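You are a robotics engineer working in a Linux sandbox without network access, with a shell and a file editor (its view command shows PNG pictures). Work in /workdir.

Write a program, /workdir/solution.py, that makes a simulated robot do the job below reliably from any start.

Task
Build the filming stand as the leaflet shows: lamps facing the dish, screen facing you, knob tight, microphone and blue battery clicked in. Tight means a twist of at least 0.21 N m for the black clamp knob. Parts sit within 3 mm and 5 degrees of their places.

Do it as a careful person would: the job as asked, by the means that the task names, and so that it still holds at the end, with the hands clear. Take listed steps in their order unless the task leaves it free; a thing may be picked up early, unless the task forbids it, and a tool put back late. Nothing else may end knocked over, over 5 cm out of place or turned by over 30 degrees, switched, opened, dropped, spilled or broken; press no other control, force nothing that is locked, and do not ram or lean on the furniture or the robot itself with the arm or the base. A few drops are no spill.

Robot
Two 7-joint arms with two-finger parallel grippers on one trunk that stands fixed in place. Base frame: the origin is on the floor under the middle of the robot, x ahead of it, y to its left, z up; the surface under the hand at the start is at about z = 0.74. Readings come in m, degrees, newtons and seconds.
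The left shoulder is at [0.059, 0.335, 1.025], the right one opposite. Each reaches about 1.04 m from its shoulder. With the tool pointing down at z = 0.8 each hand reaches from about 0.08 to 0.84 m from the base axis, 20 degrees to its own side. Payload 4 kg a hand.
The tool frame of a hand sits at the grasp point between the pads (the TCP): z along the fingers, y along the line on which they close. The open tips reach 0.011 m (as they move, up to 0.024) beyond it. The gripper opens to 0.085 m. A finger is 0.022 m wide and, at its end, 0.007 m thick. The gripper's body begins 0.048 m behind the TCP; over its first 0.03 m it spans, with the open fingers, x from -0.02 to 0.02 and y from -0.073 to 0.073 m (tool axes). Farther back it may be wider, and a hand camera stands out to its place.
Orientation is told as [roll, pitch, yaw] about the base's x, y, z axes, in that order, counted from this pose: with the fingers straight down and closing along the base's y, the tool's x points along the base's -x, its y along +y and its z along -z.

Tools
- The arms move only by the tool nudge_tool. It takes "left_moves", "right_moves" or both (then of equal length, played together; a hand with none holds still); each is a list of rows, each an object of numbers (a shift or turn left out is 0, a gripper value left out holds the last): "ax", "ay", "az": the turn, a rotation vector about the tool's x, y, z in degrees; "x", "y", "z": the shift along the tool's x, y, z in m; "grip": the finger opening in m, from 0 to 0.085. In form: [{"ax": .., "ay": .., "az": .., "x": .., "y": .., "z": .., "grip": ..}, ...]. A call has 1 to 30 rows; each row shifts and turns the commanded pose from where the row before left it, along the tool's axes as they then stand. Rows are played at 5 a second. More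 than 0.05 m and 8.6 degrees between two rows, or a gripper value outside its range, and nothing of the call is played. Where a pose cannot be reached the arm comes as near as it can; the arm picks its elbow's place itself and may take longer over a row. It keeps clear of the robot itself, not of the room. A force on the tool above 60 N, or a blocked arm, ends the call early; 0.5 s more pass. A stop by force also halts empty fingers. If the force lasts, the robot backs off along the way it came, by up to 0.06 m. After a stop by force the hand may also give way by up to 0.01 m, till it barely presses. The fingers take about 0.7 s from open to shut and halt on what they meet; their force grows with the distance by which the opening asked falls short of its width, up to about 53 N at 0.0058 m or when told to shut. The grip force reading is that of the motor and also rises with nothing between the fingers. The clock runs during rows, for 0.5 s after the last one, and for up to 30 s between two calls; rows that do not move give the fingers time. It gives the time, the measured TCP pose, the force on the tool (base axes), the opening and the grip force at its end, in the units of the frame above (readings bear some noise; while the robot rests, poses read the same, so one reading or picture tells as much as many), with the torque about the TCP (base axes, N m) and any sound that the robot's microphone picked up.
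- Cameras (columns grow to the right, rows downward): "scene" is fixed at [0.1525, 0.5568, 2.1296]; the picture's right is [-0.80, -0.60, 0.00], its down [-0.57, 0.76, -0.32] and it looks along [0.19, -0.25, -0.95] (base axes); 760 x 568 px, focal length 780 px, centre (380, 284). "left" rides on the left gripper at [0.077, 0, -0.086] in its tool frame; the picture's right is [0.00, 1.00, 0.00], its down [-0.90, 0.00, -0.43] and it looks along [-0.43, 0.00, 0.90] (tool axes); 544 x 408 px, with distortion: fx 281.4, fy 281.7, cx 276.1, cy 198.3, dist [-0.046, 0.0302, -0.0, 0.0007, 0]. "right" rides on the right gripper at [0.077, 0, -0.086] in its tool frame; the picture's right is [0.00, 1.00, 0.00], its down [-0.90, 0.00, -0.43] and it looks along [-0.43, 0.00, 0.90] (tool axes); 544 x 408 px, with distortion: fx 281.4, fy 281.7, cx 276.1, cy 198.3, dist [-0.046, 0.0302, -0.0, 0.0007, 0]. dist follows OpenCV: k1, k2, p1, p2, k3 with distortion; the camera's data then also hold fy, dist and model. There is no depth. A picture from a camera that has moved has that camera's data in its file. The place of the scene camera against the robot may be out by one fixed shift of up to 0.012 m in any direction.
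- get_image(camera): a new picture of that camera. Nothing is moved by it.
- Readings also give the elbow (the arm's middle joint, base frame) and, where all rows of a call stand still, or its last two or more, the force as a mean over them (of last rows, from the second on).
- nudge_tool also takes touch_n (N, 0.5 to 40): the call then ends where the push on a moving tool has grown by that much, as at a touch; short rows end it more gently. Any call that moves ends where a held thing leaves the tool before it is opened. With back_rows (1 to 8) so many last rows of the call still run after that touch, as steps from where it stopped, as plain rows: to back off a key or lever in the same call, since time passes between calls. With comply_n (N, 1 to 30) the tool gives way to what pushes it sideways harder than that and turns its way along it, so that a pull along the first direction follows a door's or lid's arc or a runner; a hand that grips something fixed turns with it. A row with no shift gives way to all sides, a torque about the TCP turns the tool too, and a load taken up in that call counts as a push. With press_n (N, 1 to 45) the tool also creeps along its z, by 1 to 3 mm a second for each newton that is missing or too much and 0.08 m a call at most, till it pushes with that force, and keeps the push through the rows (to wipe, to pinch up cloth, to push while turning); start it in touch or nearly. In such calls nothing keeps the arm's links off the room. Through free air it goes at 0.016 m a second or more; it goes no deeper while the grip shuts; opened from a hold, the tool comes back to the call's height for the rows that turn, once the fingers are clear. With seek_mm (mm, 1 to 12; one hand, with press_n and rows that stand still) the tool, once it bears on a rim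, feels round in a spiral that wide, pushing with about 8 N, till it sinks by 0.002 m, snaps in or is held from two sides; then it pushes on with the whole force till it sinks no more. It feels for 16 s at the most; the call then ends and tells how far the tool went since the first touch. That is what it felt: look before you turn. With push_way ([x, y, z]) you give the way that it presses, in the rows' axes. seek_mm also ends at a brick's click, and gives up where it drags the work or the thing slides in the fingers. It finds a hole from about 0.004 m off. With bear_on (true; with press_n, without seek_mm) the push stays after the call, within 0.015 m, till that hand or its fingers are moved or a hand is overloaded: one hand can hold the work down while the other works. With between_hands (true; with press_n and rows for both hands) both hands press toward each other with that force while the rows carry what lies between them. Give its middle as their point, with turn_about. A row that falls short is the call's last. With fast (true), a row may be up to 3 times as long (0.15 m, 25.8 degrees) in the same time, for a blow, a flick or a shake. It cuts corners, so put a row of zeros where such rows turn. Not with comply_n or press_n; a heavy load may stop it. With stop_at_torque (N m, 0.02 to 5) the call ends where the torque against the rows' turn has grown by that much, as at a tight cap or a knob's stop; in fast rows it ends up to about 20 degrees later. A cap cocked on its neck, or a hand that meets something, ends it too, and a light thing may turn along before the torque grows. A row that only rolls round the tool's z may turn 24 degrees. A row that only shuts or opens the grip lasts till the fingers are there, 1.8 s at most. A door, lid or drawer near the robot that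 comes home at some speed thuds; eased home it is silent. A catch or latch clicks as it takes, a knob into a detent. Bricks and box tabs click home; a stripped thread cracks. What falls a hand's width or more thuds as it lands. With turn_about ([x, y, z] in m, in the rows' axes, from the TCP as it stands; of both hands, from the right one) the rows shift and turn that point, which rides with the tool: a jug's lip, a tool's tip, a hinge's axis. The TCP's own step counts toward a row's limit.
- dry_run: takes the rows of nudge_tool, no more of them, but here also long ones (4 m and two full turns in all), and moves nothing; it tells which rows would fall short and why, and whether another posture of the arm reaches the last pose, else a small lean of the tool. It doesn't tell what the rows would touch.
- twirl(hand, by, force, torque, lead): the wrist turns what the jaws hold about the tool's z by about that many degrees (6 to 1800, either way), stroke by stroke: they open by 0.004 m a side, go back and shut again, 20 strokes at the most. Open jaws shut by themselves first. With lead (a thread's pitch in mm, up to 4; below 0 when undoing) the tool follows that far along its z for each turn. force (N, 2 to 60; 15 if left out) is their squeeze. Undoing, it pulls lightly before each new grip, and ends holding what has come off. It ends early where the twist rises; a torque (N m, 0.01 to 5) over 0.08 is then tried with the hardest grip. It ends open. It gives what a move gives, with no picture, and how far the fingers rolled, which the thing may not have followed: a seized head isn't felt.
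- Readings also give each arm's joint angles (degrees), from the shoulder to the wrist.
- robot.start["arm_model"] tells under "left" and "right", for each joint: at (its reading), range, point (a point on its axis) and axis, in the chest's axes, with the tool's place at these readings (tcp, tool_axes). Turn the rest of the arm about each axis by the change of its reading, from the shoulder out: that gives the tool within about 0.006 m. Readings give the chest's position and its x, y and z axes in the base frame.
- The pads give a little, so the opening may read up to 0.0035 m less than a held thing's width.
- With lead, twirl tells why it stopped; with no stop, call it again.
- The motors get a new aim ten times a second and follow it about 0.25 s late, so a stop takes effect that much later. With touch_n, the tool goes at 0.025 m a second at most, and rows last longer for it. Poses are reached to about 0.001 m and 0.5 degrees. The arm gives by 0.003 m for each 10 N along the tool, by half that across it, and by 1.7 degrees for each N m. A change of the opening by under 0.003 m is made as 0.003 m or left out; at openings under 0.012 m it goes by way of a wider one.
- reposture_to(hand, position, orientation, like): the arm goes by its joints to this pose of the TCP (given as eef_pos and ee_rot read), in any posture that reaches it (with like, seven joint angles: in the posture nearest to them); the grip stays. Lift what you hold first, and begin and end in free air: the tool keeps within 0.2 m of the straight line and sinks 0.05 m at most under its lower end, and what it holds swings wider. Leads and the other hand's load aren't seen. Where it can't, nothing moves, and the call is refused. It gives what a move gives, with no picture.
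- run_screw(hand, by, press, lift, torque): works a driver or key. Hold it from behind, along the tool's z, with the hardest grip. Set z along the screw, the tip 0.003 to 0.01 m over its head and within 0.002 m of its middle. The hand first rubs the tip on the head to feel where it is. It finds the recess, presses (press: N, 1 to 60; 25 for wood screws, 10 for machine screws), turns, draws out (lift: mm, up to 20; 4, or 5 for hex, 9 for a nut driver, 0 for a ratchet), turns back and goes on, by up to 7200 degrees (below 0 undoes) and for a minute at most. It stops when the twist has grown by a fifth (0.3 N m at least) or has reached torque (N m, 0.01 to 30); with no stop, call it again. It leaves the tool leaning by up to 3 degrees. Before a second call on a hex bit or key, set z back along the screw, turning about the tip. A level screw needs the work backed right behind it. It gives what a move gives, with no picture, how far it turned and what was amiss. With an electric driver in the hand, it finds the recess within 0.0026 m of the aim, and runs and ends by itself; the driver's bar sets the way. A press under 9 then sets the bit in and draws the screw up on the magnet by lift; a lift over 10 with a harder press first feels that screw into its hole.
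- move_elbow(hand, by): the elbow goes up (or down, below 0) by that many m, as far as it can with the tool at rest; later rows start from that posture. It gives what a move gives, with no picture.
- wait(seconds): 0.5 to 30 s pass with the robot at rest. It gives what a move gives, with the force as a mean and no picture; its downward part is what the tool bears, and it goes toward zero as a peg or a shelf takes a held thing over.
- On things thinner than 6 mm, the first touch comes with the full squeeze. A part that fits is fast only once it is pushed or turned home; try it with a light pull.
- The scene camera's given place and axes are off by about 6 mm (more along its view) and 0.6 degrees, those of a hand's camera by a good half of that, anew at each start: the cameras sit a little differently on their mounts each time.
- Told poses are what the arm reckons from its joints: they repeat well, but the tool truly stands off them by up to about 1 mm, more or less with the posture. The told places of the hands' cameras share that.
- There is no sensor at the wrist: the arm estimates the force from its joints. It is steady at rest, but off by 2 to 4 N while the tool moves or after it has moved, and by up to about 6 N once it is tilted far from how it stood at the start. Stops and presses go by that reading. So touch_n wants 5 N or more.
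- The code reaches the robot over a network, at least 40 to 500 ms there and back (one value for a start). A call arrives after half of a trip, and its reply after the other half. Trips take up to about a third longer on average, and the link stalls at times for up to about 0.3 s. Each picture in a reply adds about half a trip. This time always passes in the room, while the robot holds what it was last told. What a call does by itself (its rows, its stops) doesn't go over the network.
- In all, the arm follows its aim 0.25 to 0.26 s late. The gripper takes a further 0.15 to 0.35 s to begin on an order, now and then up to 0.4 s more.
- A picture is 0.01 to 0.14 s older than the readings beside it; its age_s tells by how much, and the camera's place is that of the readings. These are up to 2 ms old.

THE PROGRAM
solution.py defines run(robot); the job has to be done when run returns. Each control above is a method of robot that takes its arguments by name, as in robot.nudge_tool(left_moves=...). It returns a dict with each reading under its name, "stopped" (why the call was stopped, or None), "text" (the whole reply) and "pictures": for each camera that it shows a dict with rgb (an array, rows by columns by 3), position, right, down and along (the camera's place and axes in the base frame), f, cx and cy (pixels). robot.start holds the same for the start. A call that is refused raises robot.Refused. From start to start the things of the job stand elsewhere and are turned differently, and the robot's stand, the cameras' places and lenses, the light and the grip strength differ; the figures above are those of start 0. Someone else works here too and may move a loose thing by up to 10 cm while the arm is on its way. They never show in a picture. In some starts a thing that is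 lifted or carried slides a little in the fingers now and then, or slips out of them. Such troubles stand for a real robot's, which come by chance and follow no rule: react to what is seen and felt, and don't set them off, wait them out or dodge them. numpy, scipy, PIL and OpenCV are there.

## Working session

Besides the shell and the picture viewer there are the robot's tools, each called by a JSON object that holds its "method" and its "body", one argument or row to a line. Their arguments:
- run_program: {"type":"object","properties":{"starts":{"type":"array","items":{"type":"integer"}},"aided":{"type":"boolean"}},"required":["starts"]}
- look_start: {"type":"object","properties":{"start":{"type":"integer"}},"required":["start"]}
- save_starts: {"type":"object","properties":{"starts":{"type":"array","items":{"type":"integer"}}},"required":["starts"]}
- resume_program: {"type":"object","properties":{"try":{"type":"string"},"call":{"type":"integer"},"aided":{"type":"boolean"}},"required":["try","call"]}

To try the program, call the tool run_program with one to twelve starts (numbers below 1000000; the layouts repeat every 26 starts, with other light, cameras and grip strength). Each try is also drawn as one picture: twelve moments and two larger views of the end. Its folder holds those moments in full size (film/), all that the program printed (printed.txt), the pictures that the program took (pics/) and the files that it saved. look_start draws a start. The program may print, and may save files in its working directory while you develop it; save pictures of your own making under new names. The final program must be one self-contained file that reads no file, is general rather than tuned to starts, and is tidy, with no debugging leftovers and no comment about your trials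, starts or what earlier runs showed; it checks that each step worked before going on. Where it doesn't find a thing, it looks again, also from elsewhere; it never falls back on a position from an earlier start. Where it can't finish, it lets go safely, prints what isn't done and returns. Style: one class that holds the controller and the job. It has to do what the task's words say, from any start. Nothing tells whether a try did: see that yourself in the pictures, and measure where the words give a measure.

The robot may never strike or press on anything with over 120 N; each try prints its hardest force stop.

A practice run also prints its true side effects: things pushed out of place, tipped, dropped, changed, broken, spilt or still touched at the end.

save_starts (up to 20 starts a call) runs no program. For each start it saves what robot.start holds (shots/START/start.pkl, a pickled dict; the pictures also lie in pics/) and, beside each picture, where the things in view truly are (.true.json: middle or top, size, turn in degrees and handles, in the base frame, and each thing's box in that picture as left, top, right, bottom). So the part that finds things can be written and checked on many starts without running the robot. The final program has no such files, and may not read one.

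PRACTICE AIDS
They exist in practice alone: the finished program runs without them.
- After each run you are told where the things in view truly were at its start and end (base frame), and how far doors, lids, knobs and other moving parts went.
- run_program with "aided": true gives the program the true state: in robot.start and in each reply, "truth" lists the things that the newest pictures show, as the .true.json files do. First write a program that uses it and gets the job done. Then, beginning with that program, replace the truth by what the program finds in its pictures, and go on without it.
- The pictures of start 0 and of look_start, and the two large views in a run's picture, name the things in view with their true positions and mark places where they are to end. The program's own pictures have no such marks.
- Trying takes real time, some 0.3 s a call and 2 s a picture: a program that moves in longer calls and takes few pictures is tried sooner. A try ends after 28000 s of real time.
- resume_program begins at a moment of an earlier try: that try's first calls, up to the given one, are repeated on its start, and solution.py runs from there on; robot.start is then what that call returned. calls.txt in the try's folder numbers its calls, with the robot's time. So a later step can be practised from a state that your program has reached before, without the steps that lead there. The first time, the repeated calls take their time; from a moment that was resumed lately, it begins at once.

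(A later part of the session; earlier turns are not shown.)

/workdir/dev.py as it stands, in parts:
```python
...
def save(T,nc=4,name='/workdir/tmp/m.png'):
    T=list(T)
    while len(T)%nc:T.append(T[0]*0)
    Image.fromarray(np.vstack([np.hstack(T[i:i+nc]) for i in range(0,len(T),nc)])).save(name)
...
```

```bash
cd /workdir && for d in runs/052_*; do echo "== $d"; cat $d/printed.txt; grep -n -i "twirl" $d/calls.txt | cut -c1-260; done
```

```text
== runs/052_start207
blue battery: the blue battery did not click
The filming stand is built.
433:433 922.7 s twirl
434:434 984.7 s twirl
435:435 1040.8 s twirl
== runs/052_start208
The filming stand is built.
399:399 759.1 s twirl
400:400 820.4 s twirl
401:401 889.0 s twirl
== runs/052_start209
windshield: there is no way for the right hand
blue battery: the blue battery did not click
The filming stand is built.
477:477 977.6 s twirl
478:478 1038.7 s twirl
479:479 1093.5 s twirl
== runs/052_start210
left lamp: the head slipped out of the right hand
blue battery: the blue battery did not click
The filming stand is built.
413:413 802.3 s twirl
414:414 875.2 s twirl
415:415 917.6 s twirl
== runs/052_start212
boom: the boom slipped out of the left hand
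The filming stand is built.
447:447 879.0 s twirl
448:448 940.0 s twirl
449:449 1001.7 s twirl
450:450 1025.1 s twirl
== runs/052_start213
reflector card: the base is not where it was
right lamp battery: the right hand did not arrive: it fell short
the right hand did not arrive: it fell short
blue battery: the blue battery did not click
The filming stand is built.
567:567 1070.4 s twirl
568:568 1131.8 s twirl
569:569 1185.6 s twirl
== runs/052_start214
left lamp: the head is not as it was
The filming stand is built.
449:449 886.5 s twirl
450:450 947.6 s twirl
451:451 1017.6 s twirl
== runs/052_start216
right lamp: the head does not go into its seat
blue battery: the blue battery did not click
The filming stand is built.
518:518 1094.8 s twirl
519:519 1167.2 s twirl
520:520 1222.0 s twirl
== runs/052_start218
The filming stand is built.
430:430 932.0 s twirl
431:431 993.1 s twirl
432:432 1058.3 s twirl
== runs/052_start220
column: the column has turned in the left hand
the left hand did not arrive: it fell short
the column slipped out of the left hand
The filming stand is built.
440:440 888.7 s twirl
441:441 952.2 s twirl
442:442 1007.3 s twirl
== runs/052_start222
The filming stand is built.
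475:475 986.0 s twirl
476:476 1046.6 s twirl
477:477 1100.5 s twirl
== runs/052_start224
dish: the dish is not as it was
The filming stand is built.
444:444 832.7 s twirl
445:445 893.1 s twirl
446:446 948.1 s twirl
```

View /workdir/runs/052_start220/film.png

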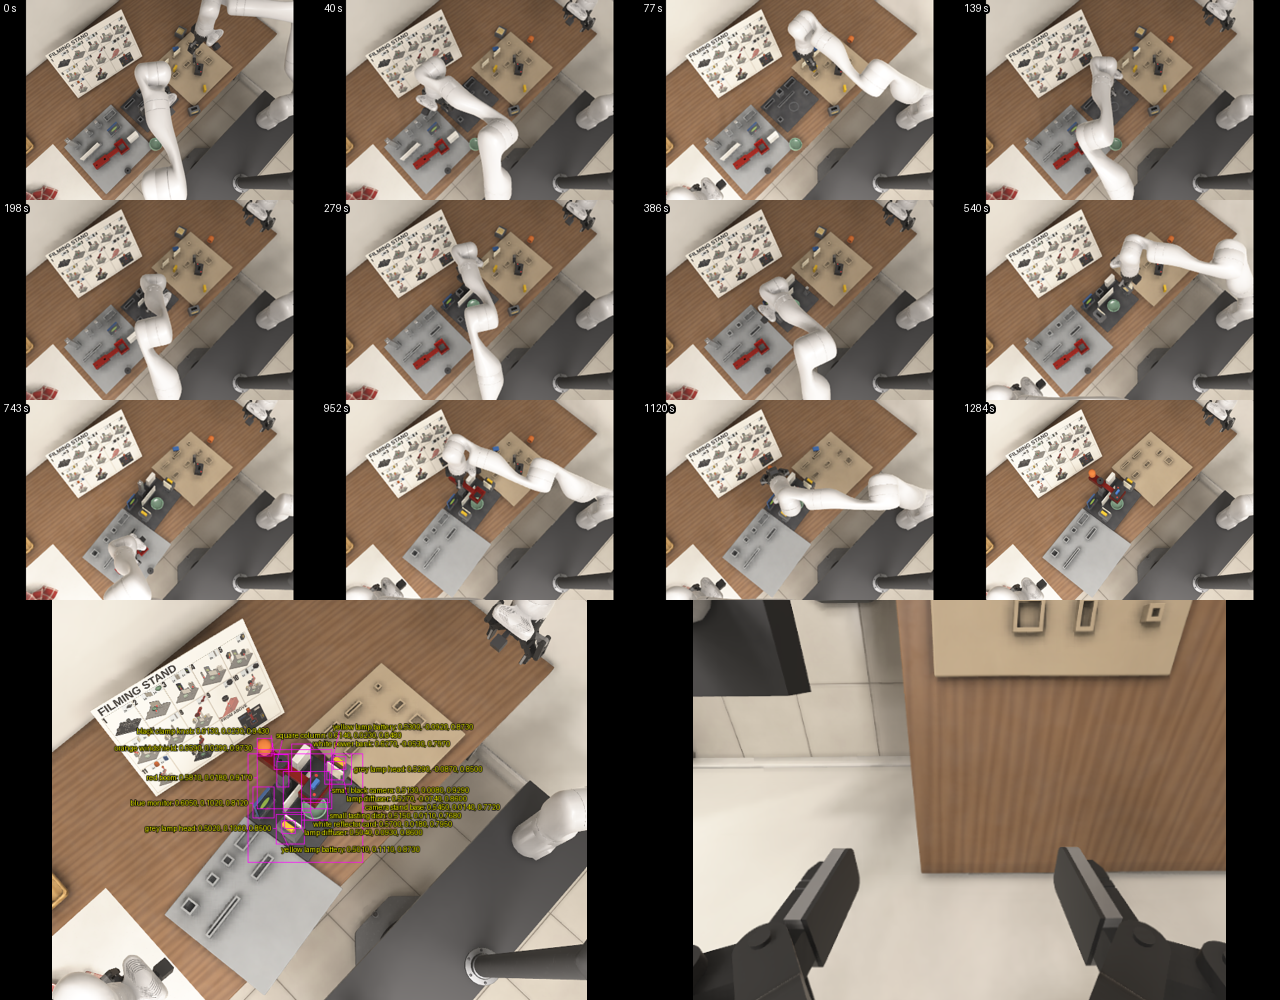

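View /workdir/runs/052_start212/film.png

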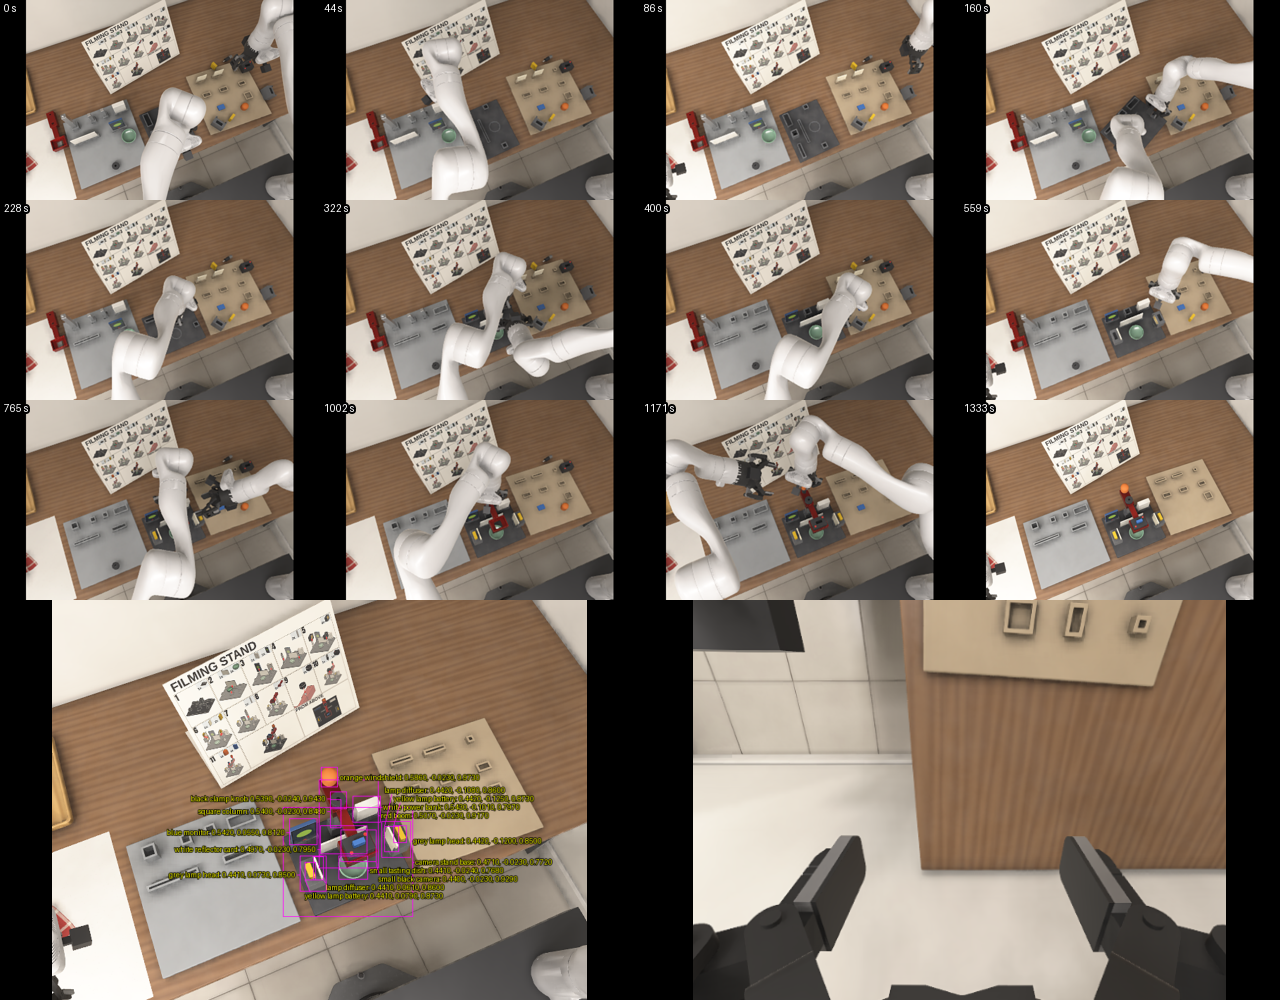

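```bash
cd /workdir && ls runs/052_start220/pics | grep -v json | tr '\n' ' '; echo; sed -n 255,400p runs/052_start220/calls.txt | cut -c1-160
```

```text
000_left.png 000_right.png 000_scene.png 002_left.png 004_right.png 007_left.png 009_right.png 013_left.png 015_left.png 018_left.png 020_left.png 022_left.png 025_left.png 027_left.png 030_left.png 033_left.png 037_left.png 039_left.png 044_right.png 047_right.png 049_right.png 052_right.png 054_right.png 057_right.png 059_right.png 062_right.png 064_right.png 068_right.png 070_right.png 075_left.png 084_left.png 088_left.png 090_right.png 095_left.png 098_left.png 101_right.png 109_left.png 111_left.png 122_left.png 126_left.png 128_right.png 135_left.png 137_left.png 145_left.png 148_left.png 151_right.png 159_left.png 161_left.png 169_left.png 172_left.png 174_right.png 182_left.png 184_left.png 192_left.png 195_left.png 197_right.png 205_left.png 207_left.png 215_left.png 218_left.png 220_right.png 229_left.png 233_left.png 242_left.png 246_left.png 248_right.png 255_left.png 261_right.png 271_right.png 272_left.png 281_left.png 284_left.png 287_right.png 294_left.png 298_right.png 306_right.png 309_right.png 311_left.png 319_right.png 322_right.png 330_right.png 333_right.png 335_left.png 342_right.png 344_right.png 352_right.png 355_right.png 357_left.png 364_right.png 366_right.png 375_right.png 378_right.png 380_left.png 388_right.png 392_left.png 406_left.png 408_left.png 410_left.png 412_left.png 414_left.png 416_left.png 418_left.png 420_left.png 428_left.png 431_left.png 433_right.png 440_left.png 442_left.png 452_left.png 455_left.png 457_right.png 466_left.png 471_right.png 478_right.png 481_right.png 483_left.png 495_right.png 497_right.png 504_right.png 507_right.png 509_left.png 520_right.png 522_right.png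 530_right.png 533_right.png 535_left.png 542_right.png 544_right.png 546_right.png 549_right.png 551_right.png 559_right.png 562_right.png 564_left.png 574_right.png 577_right.png 587_right.png 588_left.png 596_left.png 599_left.png 602_right.png 617_left.png 621_right.png 623_right.png 626_right.png 628_right.png 630_right.png 632_right.png 
255 477.1 s nudge_tool
256 478.4 s nudge_tool
257 478.6 s get_image
258 482.7 s nudge_tool
259 485.0 s nudge_tool
260 485.2 s get_image
261 487.7 s nudge_tool
262 490.3 s nudge_tool
263 492.0 s nudge_tool
264 493.5 s nudge_tool
265 494.8 s nudge_tool
266 499.4 s nudge_tool
267 501.2 s move_elbow
268 501.4 s get_image
269 503.0 s nudge_tool
270 506.1 s nudge_tool
271 506.3 s get_image
272 508.9 s nudge_tool
273 509.1 s get_image
274 511.6 s nudge_tool
275 512.9 s nudge_tool
276 515.4 s nudge_tool
277 516.9 s nudge_tool
278 518.4 s nudge_tool
279 520.3 s nudge_tool
280 520.5 s get_image
281 524.0 s nudge_tool
282 526.6 s move_elbow
283 526.8 s get_image
284 529.1 s nudge_tool
285 531.5 s nudge_tool
286 533.3 s nudge_tool
287 534.8 s nudge_tool
288 536.2 s nudge_tool
289 540.2 s nudge_tool
290 540.5 s get_image
291 542.0 s nudge_tool
292 545.1 s nudge_tool
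293 545.3 s get_image
294 548.3 s nudge_tool
295 548.5 s get_image
296 551.4 s nudge_tool
297 552.7 s nudge_tool
298 555.2 s nudge_tool
299 556.7 s nudge_tool
300 558.2 s nudge_tool
301 560.1 s nudge_tool
302 560.3 s get_image
303 563.9 s nudge_tool
304 564.0 s get_image
305 566.0 s nudge_tool
306 568.3 s nudge_tool
307 570.0 s nudge_tool
308 571.5 s nudge_tool
309 572.8 s nudge_tool
310 577.1 s nudge_tool
311 577.3 s get_image
312 578.7 s nudge_tool
313 581.0 s nudge_tool
314 581.2 s get_image
315 584.4 s nudge_tool
316 584.6 s get_image
317 587.7 s nudge_tool
318 589.0 s nudge_tool
319 591.3 s nudge_tool
320 592.8 s nudge_tool
321 594.1 s nudge_tool
322 595.6 s nudge_tool
323 595.8 s get_image
324 599.4 s nudge_tool
325 599.6 s get_image
326 601.7 s nudge_tool
327 604.0 s nudge_tool
328 605.7 s nudge_tool
329 607.2 s nudge_tool
330 608.5 s nudge_tool
331 610.0 s nudge_tool
332 615.3 s nudge_tool
333 615.5 s get_image
334 617.0 s nudge_tool
335 619.3 s nudge_tool
336 619.5 s get_image
337 622.8 s nudge_tool
338 623.0 s get_image
339 626.1 s nudge_tool
340 627.5 s nudge_tool
341 630.1 s nudge_tool
342 631.6 s nudge_tool
343 632.9 s nudge_tool
344 634.6 s nudge_tool
345 634.8 s get_image
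346 640.1 s nudge_tool
347 643.0 s move_elbow
348 645.5 s nudge_tool
349 645.7 s get_image
350 647.8 s nudge_tool
351 650.1 s nudge_tool
352 651.6 s nudge_tool
353 653.1 s nudge_tool
354 654.9 s nudge_tool
355 656.0 s nudge_tool
356 661.5 s nudge_tool
357 662.7 s nudge_tool
358 663.8 s nudge_tool
359 666.5 s nudge_tool
360 668.6 s nudge_tool
361 671.1 s nudge_tool
362 671.4 s get_image
363 672.8 s nudge_tool
364 673.0 s get_image
365 675.4 s nudge_tool
366 675.6 s get_image
367 680.9 s nudge_tool
368 681.1 s get_image
369 683.0 s nudge_tool
370 683.1 s get_image
371 686.3 s nudge_tool
372 686.5 s get_image
373 688.5 s nudge_tool
374 688.7 s get_image
375 699.2 s nudge_tool
376 699.4 s get_image
377 701.7 s nudge_tool
378 704.2 s nudge_tool
379 705.9 s nudge_tool
380 707.4 s nudge_tool
381 708.9 s nudge_tool
382 713.2 s nudge_tool
383 713.4 s get_image
384 714.9 s nudge_tool
385 716.2 s nudge_tool
386 716.4 s get_image
387 720.6 s nudge_tool
388 720.8 s get_image
389 724.9 s nudge_tool
390 726.4 s nudge_tool
391 730.1 s nudge_tool
392 731.8 s nudge_tool
393 733.3 s nudge_tool
394 735.0 s nudge_tool
395 735.2 s get_image
396 740.8 s nudge_tool
397 741.0 s get_image
398 743.2 s nudge_tool
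399 745.5 s nudge_tool
400 747.2 s nudge_tool
```

```bash
cd /workdir && ls runs/052_start220/film; ls runs/052_start220/pics | grep json | head -3; cat runs/052_start220/pics/$(ls runs/052_start220/pics | grep json | head -1)
```

```text
00_0s.png
01_40s.png
02_77s.png
03_139s.png
04_198s.png
05_279s.png
06_386s.png
07_540s.png
08_743s.png
09_952s.png
10_1120s.png
11_1284s.png
000_left.json
000_right.json
000_scene.json
{"position": [0.3745, 0.0836, 1.1778], "right": [-0.0015, 1.0, 0.0011], "down": [0.9026, 0.0009, 0.4305], "along": [0.4305, 0.0015, -0.9026], "f": 281.4, "cx": 276.1, "cy": 198.3, "fy": 281.7, "dist": [-0.046, 0.0302, -0.0, 0.0007, 0], "model": "radial", "age_s": 0.13}
```

```bash
cd /workdir && python - <<'E'
from PIL import Image, ImageDraw
names="380_left 388_right 392_left 406_left 408_left 410_left 412_left 414_left 416_left 418_left 420_left 428_left".split()
W,H=544,408
im=Image.new('RGB',(W*3,H*4))
for i,n in enumerate(names):
    p=Image.open(f'runs/052_start220/pics/{n}.png').convert('RGB').resize((W,H))
    ImageDraw.Draw(p).text((5,5),n,fill=(255,255,0))
    im.paste(p,((i%3)*W,(i//3)*H))
im.save('tmp/sheet_220.png')
a=Image.open('runs/052_start220/film/07_540s.png').convert('RGB');b=Image.open('runs/052_start220/film/08_743s.png').convert('RGB')
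im=Image.new('RGB',(a.width*2,a.height));im.paste(a,(0,0));im.paste(b,(a.width,0));im.save('tmp/pair_220.png')
E
```

```text
(no output)
```

View /workdir/tmp/sheet_220.png

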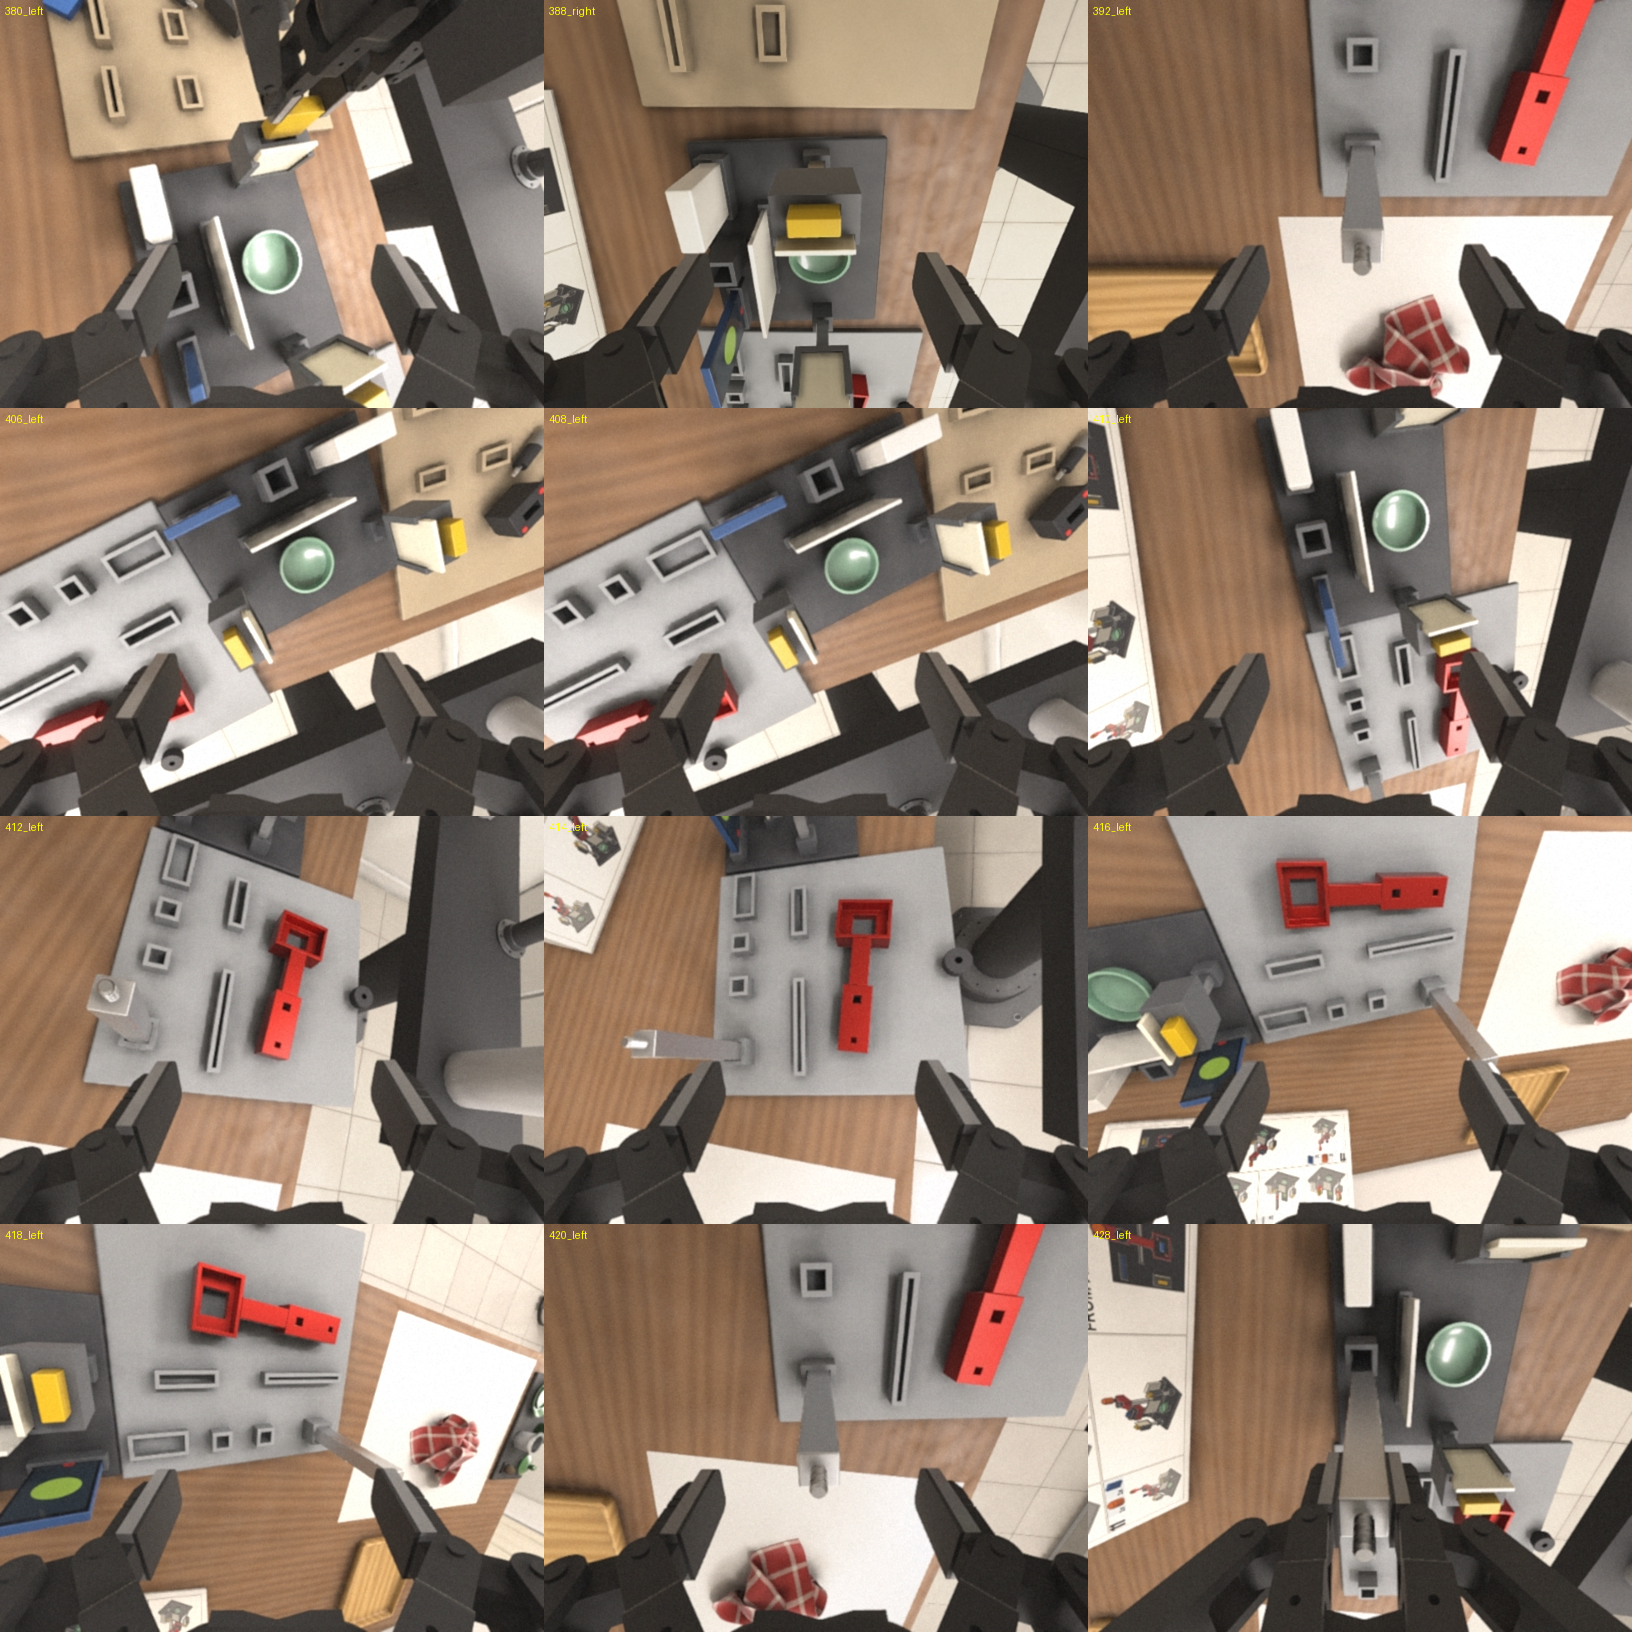

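View /workdir/tmp/pair_220.png

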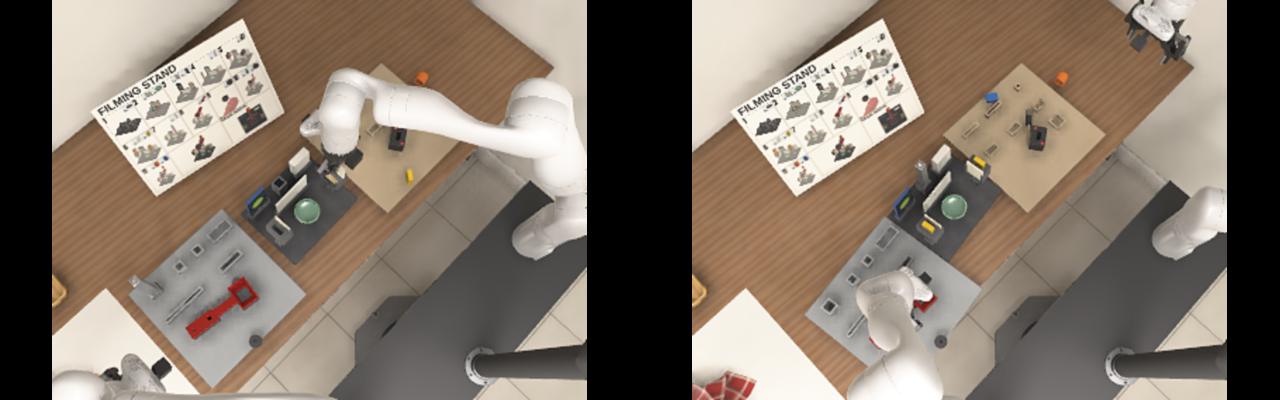

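```bash
cd /workdir && ls -la src && cat build.py && grep -n "def " solution.py
```

```text
total 176
drwxr-xr-x 2 agent agent  4096 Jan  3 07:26 .
drwxr-xr-x 9 agent agent  4096 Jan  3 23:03 ..
-rw-r--r-- 1 agent agent 20443 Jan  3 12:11 a_geometry.py
-rw-r--r-- 1 agent agent  4894 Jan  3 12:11 b_parts.py
-rw-r--r-- 1 agent agent 15236 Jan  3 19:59 c_vision.py
-rw-r--r-- 1 agent agent 24102 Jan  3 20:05 c_z_search.py
-rw-r--r-- 1 agent agent 11636 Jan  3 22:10 d_arm.py
-rw-r--r-- 1 agent agent 13863 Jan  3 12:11 d_grasp.py
-rw-r--r-- 1 agent agent 72220 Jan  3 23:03 e_job.py
"""python build.py [final] [resume=ck.pkl] [stop=name]"""
import glob,sys,re
text=''.join(open(f).read() for f in sorted(glob.glob('/workdir/src/*.py')))
o=dict(a.split('=') for a in sys.argv[1:] if '=' in a)
if 'final' not in sys.argv:
    r=o.get('resume'); r=r and '/workdir/'+r
    text+=f"\n\n_RESUME={r!r}\n_STOP={o.get('stop')!r}\n"+open('/workdir/harness.py').read()
    if 'stage' in sys.argv: text+=open('/workdir/stage.py').read()
    if r:
        name=r.split('ck_')[-1][:-4].replace('_',' ')
        print([l for l in open(r.rsplit('/',1)[0]+'/log.txt') if l.startswith('===== '+name+' after')])
open('/workdir/solution.py','w').write(text);compile(text,'solution.py','exec');print(len(text.split('\n')),'lines')
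24:def unit(v):
29:def turn(axis, degrees):
36:def pose(rotation=np.eye(3), position=(0, 0, 0)):
43:def at(x=0, y=0, z=0, yaw=0):
48:def inverse(t):
53:def apply(t, points):
57:def shifted(t, by):
61:def twisted(t, change, about):
67:def rotation_vector(r):
71:def angle_of(r):
75:def angle_between(a, b):
79:def swing(a, b):
87:def heading(v):
91:def on_table(t):
96:def cheapest(costs, most=None):
101:def wrapped(degrees):
124:def paint_table(hues, saturations, values):
126:    def inside(x, ends, soft):
138:def block(width, depth, bottom, top, x=0, y=0):
142:def filled_cells(blocks, pockets):
154:def cell_edges(cuts, solid):
172:def merged_cells(cuts, solid):
186:def face_points(low, high, step):
195:def lathe(profile, paints=None, x=0, y=0, cores=(), facets=36):
201:def lathe_surface(body, paint, step):
231:def patch(centre, across, up, paint, oval=False):
237:def patch_surface(mark, step):
248:def under_patch(mark, points):
254:def drum_boxes(radius, bottom, top, x=0, y=0):
260:def box_set(boxes):
266:def as_box(ends):
270:def within(points, boxes):
277:def lit_sides(middles, normal, other, kind, blocks, rims_above):
287:def make_shape(paint, blocks=(), pockets=(), lathes=(), patches=(), step=2.5, floor=0, folds=1, reversible=False):
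336:def placed(boxes, t):
340:def some(boxes, which):
344:def joined(sets):
349:def box_entries(boxes, eye, points, slack):
362:def boxes_hold(boxes, points, slack=0):
368:def boxes_hide(boxes, eye, points, slack=0.4 * MM):
373:def drums_hide(drums, eye, points, slack=0.4 * MM):
389:def shape_hides(shape, t, eye, points):
395:def box_gaps(moving, frames, fixed, beyond=0.03):
437:def board(paint, width, depth, top, sockets, lathes=()):
444:def brick(paint, width, depth, height):
449:def easel(width, height):
519:def camera_pose(picture):
524:def edge_distances(edges):
530:def oriented_distances(image):
541:def balanced_colours(image, blind_depths):
549:def colour_tones(image):
560:def cell_rays(view):
568:def blind_depths(view):
575:def make_view(picture, hand, tool, blinds, correction=np.eye(4)):
590:def project(view, points):
603:def in_picture(view, pixels, depth, border=3):
607:def sampled(image, pixels):
613:def facing_weights(shape, eye):
622:def hidden(view, points, others):
637:def visible_edges(view, shape, t, others=()):
649:def edge_frames(view, points, tangents):
657:def edge_offsets(view, pixels, along, normal, reach, rising):
674:def direction_bins(along):
678:def closeness(spread):
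683:def picture_shift(view, shape, t, seen, reach):
693:def edge_terms(view, shape, t, seen, reach, shift=(0, 0)):
707:def motion_rows(terms, about):
711:def spreads(tilt, yaw, across, height, axes=np.eye(3)):
723:def view_equations(rows, camera_rows, terms):
731:def fitted(shape, t, views, others=(), belief=FREE, slide=0, reaches=(4, 3, 3, 2, 2), about=None):
749:def calibrate(views, things, mounts, others=(), slides=(12, 6, 3, 0, 0, 0, 0)):
784:def edge_match(shape, t, views, others=()):
802:def sphere_points(count):
811:def spaced(weights, count):
816:def aspects(shape):
835:def lookups(view, x, y, depth):
847:def pose_scores(shape, poses, views, blur):
869:def overall_scores(shape, poses, views, blur):
875:def paint_map(view, paint, known=()):
888:def part_map(view, shape, known, edge):
897:def colour_votes(views, maps, points):
907:def grid_between(low, high, steps):
911:def colour_spots(shape, views, known, low, high):
926:def best_views(views, point, most):
928:    def worth(view):
937:def pose_distances(shape, poses, t):
944:def best_distinct(shape, poses, scores, apart, count):
952:def scattered(shape, poses, count, size, freedom):
964:def narrowed(shape, poses, views, size, freedom, count=3, apart=None):
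977:def floor_heights(known, points):
986:def lying_poses(shape, yaw_step):
997:def unexplained(view, known, edge):
1012:def swept_spots(shape, views, known, low, high):
1035:def judged(shape, t, views, others=()):
1053:def is_plausible(found):
1057:def is_certain(found):
1061:def is_settled(found):
1065:def fits_from(shape, guesses, views, known, size, freedom=ANYHOW, belief=FREE, count=3):
1071:def best_of(shape, results):
1080:def levelled(shape, t):
1087:def lean_of(shape, t):
1091:def dropped(shape, t, known):
1097:def turned_over(shape, t, turns):
1104:def laid_flat(shape, found, views, known):
1115:def fit_at(shape, spot, views, known):
1144:def is_buried(shape, t, known):
1157:def search(shape, views, known, low, high, effort):
1173:def search_board(shape, views, known, low, high):
1188:def search_leaflet(views, about):
1198:def table_edge(views, low, high):
1205:def across_sight(views, point):
1211:def refitted(shape, t, views, known, belief, sizes, freedom, about=None):
1213:    def result(start, slide=0):
1229:def is_borne_out(found):
1234:def nearest_alike(shape, t, like):
1250:def tip_reach(opening):
1255:def bar(start, end, width, thickness):
1262:def finger_boxes(opening):
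1270:def link_boxes(opening):
1287:def hand_boxes(opening):
1291:def make_arm(model, chest):
1298:def forward(arm, joints):
1311:def joint_step(arm, joints, wanted):
1320:def followed(arm, joints, poses):
1336:def limb_frames(arm, joints):
1348:def limb_gap(arm, joints, obstacles):
1354:def arm_boxes(arm, joints, tool, opening):
1358:def strain(arm, tools):
1378:def reach_across(arm, tools):
1384:def elbow_swivel(arm, joints):
1390:def straight_way(start, end, step=0.045, turn_step=8.2, long_way=False):
1402:def rows_along(start, poses):
1415:def plan_route(arm, joints, start, goal, body, obstacles, margin=0.02):
1417:    def clear(poses, least):
1421:    def corner(end, lift):
1449:def joint_way(arm, joints, goal, body, obstacles):
1461:def tool_rotation(yaw, pitch=0, roll=0):
1470:def viewpoints(target, distance):
1487:def gripping_faces(shape):
1512:def face_grasps(face, middle):
1537:def grasps_of(kind):
1552:def chosen(grasps, which):
1557:def crowding(widths, tools, ground, others):
1572:def is_screened(tools, points, others):
1581:def grasp_options(arms, shape, grasps, poses, ground, others, steepest, easy_tilt):
1601:def best_opening(width, tool, ground, others):
1609:def are_alike(tools, tool, degrees=10):
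1615:def opposed(first, second):
1620:def apart(first, second):
1627:def balanced(first, second):
1633:def grasp_pairs(grasps, first, second, suiting, room):
1654:def loaded_hand(shape, grasp):
1658:def cleared(body, tool, obstacles, least=0.03):
1664:def meeting_poses(arms, grasps, shape, obstacles, edge):
1682:def base_way(start, target, swing_by, lift, body, fixed, loose):
1696:    def stage(yaw, height):
1719:def leaflet_step(name, kind, host, seat, depth, clicks=False, press=(0, 0)):
1781:    def __init__(self, robot):
1795:    def read_tool(self, hand):
1799:    def set_tool(self, hand, tool):
1804:    def joints(self, hand):
1807:    def opening(self, hand):
1810:    def call(self, control, **arguments):
1821:    def spans(self, hand, grasp):
1826:    def check_hold(self, hand):
1838:    def things(self, *without):
1843:    def known(self, *without):
1846:    def scenery(self, *without):
1856:    def arm_boxes(self, hand):
1859:    def obstacles(self, hand):
1862:    def body(self, hand):
1867:    def add_part(self, kind, t):
1872:    def is_loose(self, part):
1875:    def move_stand(self, name, t):
1885:    def play_together(self, rows, **options):
1894:    def play(self, hand, rows, **options):
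1899:    def shift_to(self, hand, goal, step=0.02, opening=None):
1911:    def feel_to(self, hand, goal, force=8):
1916:    def grip(self, hand, opening):
1919:    def let_go(self, hand):
1923:    def rise(self, hand, least=0.03):
1928:    def route(self, hand, goals, margins=(0.02,)):
1935:    def way_out(self, hand):
1942:    def rest_joints(self, hand):
1946:    def resting_boxes(self, hand):
1949:    def route_from_rest(self, hand, goal, body, obstacles, margin=0.02):
1953:    def follow(self, hand, route):
1964:    def raise_elbow(self, hand):
1968:    def travel(self, hand, goal):
1979:    def unwind(self, hand):
1995:    def rest_pose(self, hand):
1998:    def rest(self, hand):
2004:    def freest_first(self):
2010:    def view_of(self, hand, picture):
2019:    def look(self, hand):
2022:    def look_at(self, hand, target, distance, sights=(-EZ,), yaw=None):
2047:    def look_round(self, target, distance, count=3, slant=28):
2055:    def survey(self, offset=0):
2069:    def work_area(self):
2074:    def find_furniture(self):
2097:    def find_everything(self):
2120:    def find_parts(self, parts, views):
2134:    def sifted(self, views, part):
2139:    def find_in(self, part, views, low, high, good_enough=is_plausible):
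2148:    def look_closer(self, part):
2160:    def find_again(self, part):
2182:    def see_held(self, hand, views):
2202:    def see_built(self, name, view, belief, size, freedom):
2211:    def see_stand(self, view, host):
2219:    def see_trays(self, views):
2232:    def find_base_again(self):
2255:    def joints_after(self, hand, joints, part, grasp, tools, obstacles, loaded=False):
2273:    def can_go(self, hand, *task):
2278:    def can_pass(self, giver, part, first, second, poses, obstacles):
2293:    def plan_transfer(self, part, goals, extra, usable=None, without=()):
2327:    def plan_passing(self, part, grasps, starts, goals, picks, places, obstacles):
2344:    def spare_places(self, part, most=30):
2363:    def shut_on(self, hand, kind, grasp):
2369:    def close_on(self, hand, part, grasp):
2376:    def reach_round(self, hand, part, grasp):
2394:    def fit_across(self, part, view):
2399:    def pass_over(self, giver, plan):
2430:    def take(self, part, plan):
2439:    def lift(self, hand):
2450:    def draw_in(self, hand):
2459:    def fetch(self, part, plan):
2468:    def put_down(self, hand, goal):
2476:    def set_aside(self, part, plan=None):
2485:    def free_hand(self, hand):
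2502:    def clear_hands(self):
2513:    def base_amiss(self):
2517:    def place_base(self):
2541:    def plan_base(self, target, amiss):
2563:    def can_carry(self, holds, way):
2577:    def carry_base(self, plan, weigh):
2597:    def lead_base(self, plan, weigh):
2602:        def play(poses):
2607:        def bears(hand):
2615:    def seat_of(self, step):
2618:    def height_over_seat(self, part, step):
2623:    def parts_for(self, step):
2631:    def plan_step(self, step, detours=3):
2667:    def plan_relay(self, part, planner, most):
2682:    def hover_pose(self, hand, step, goal):
2700:    def look_across(self, hand, step):
2713:    def aim(self, hand, step, both):
2719:    def over_seat(self, hand, step, goal, least):
2726:    def line_up(self, hand, step, goal):
2739:    def insert(self, hand, step, goal):
2755:    def press_in(self, hand, step, tool, up, lowest):
2759:        def height():
2762:        def lower(force):
2779:    def bear_down(self, hand, up, force):
2785:    def press_to_click(self, hand, up):
2795:    def tighten(self, hand):
2807:    def push_home(self, part, step):
2844:    def seated_fit(self, part, step, views):
2859:    def look_in_seat(self, part, step):
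2866:    def see_seated(self, hand, part, step):
2883:    def fit_part(self, step):
2902:    def finish_part(self, part, step, height):
2920:    def settle_doubts(self, step):
2930:    def persist(self, name, action, step=None):
2948:    def check_stand(self):
2958:    def build(self):
2968:    def run(self):
2981:def run(robot):
```

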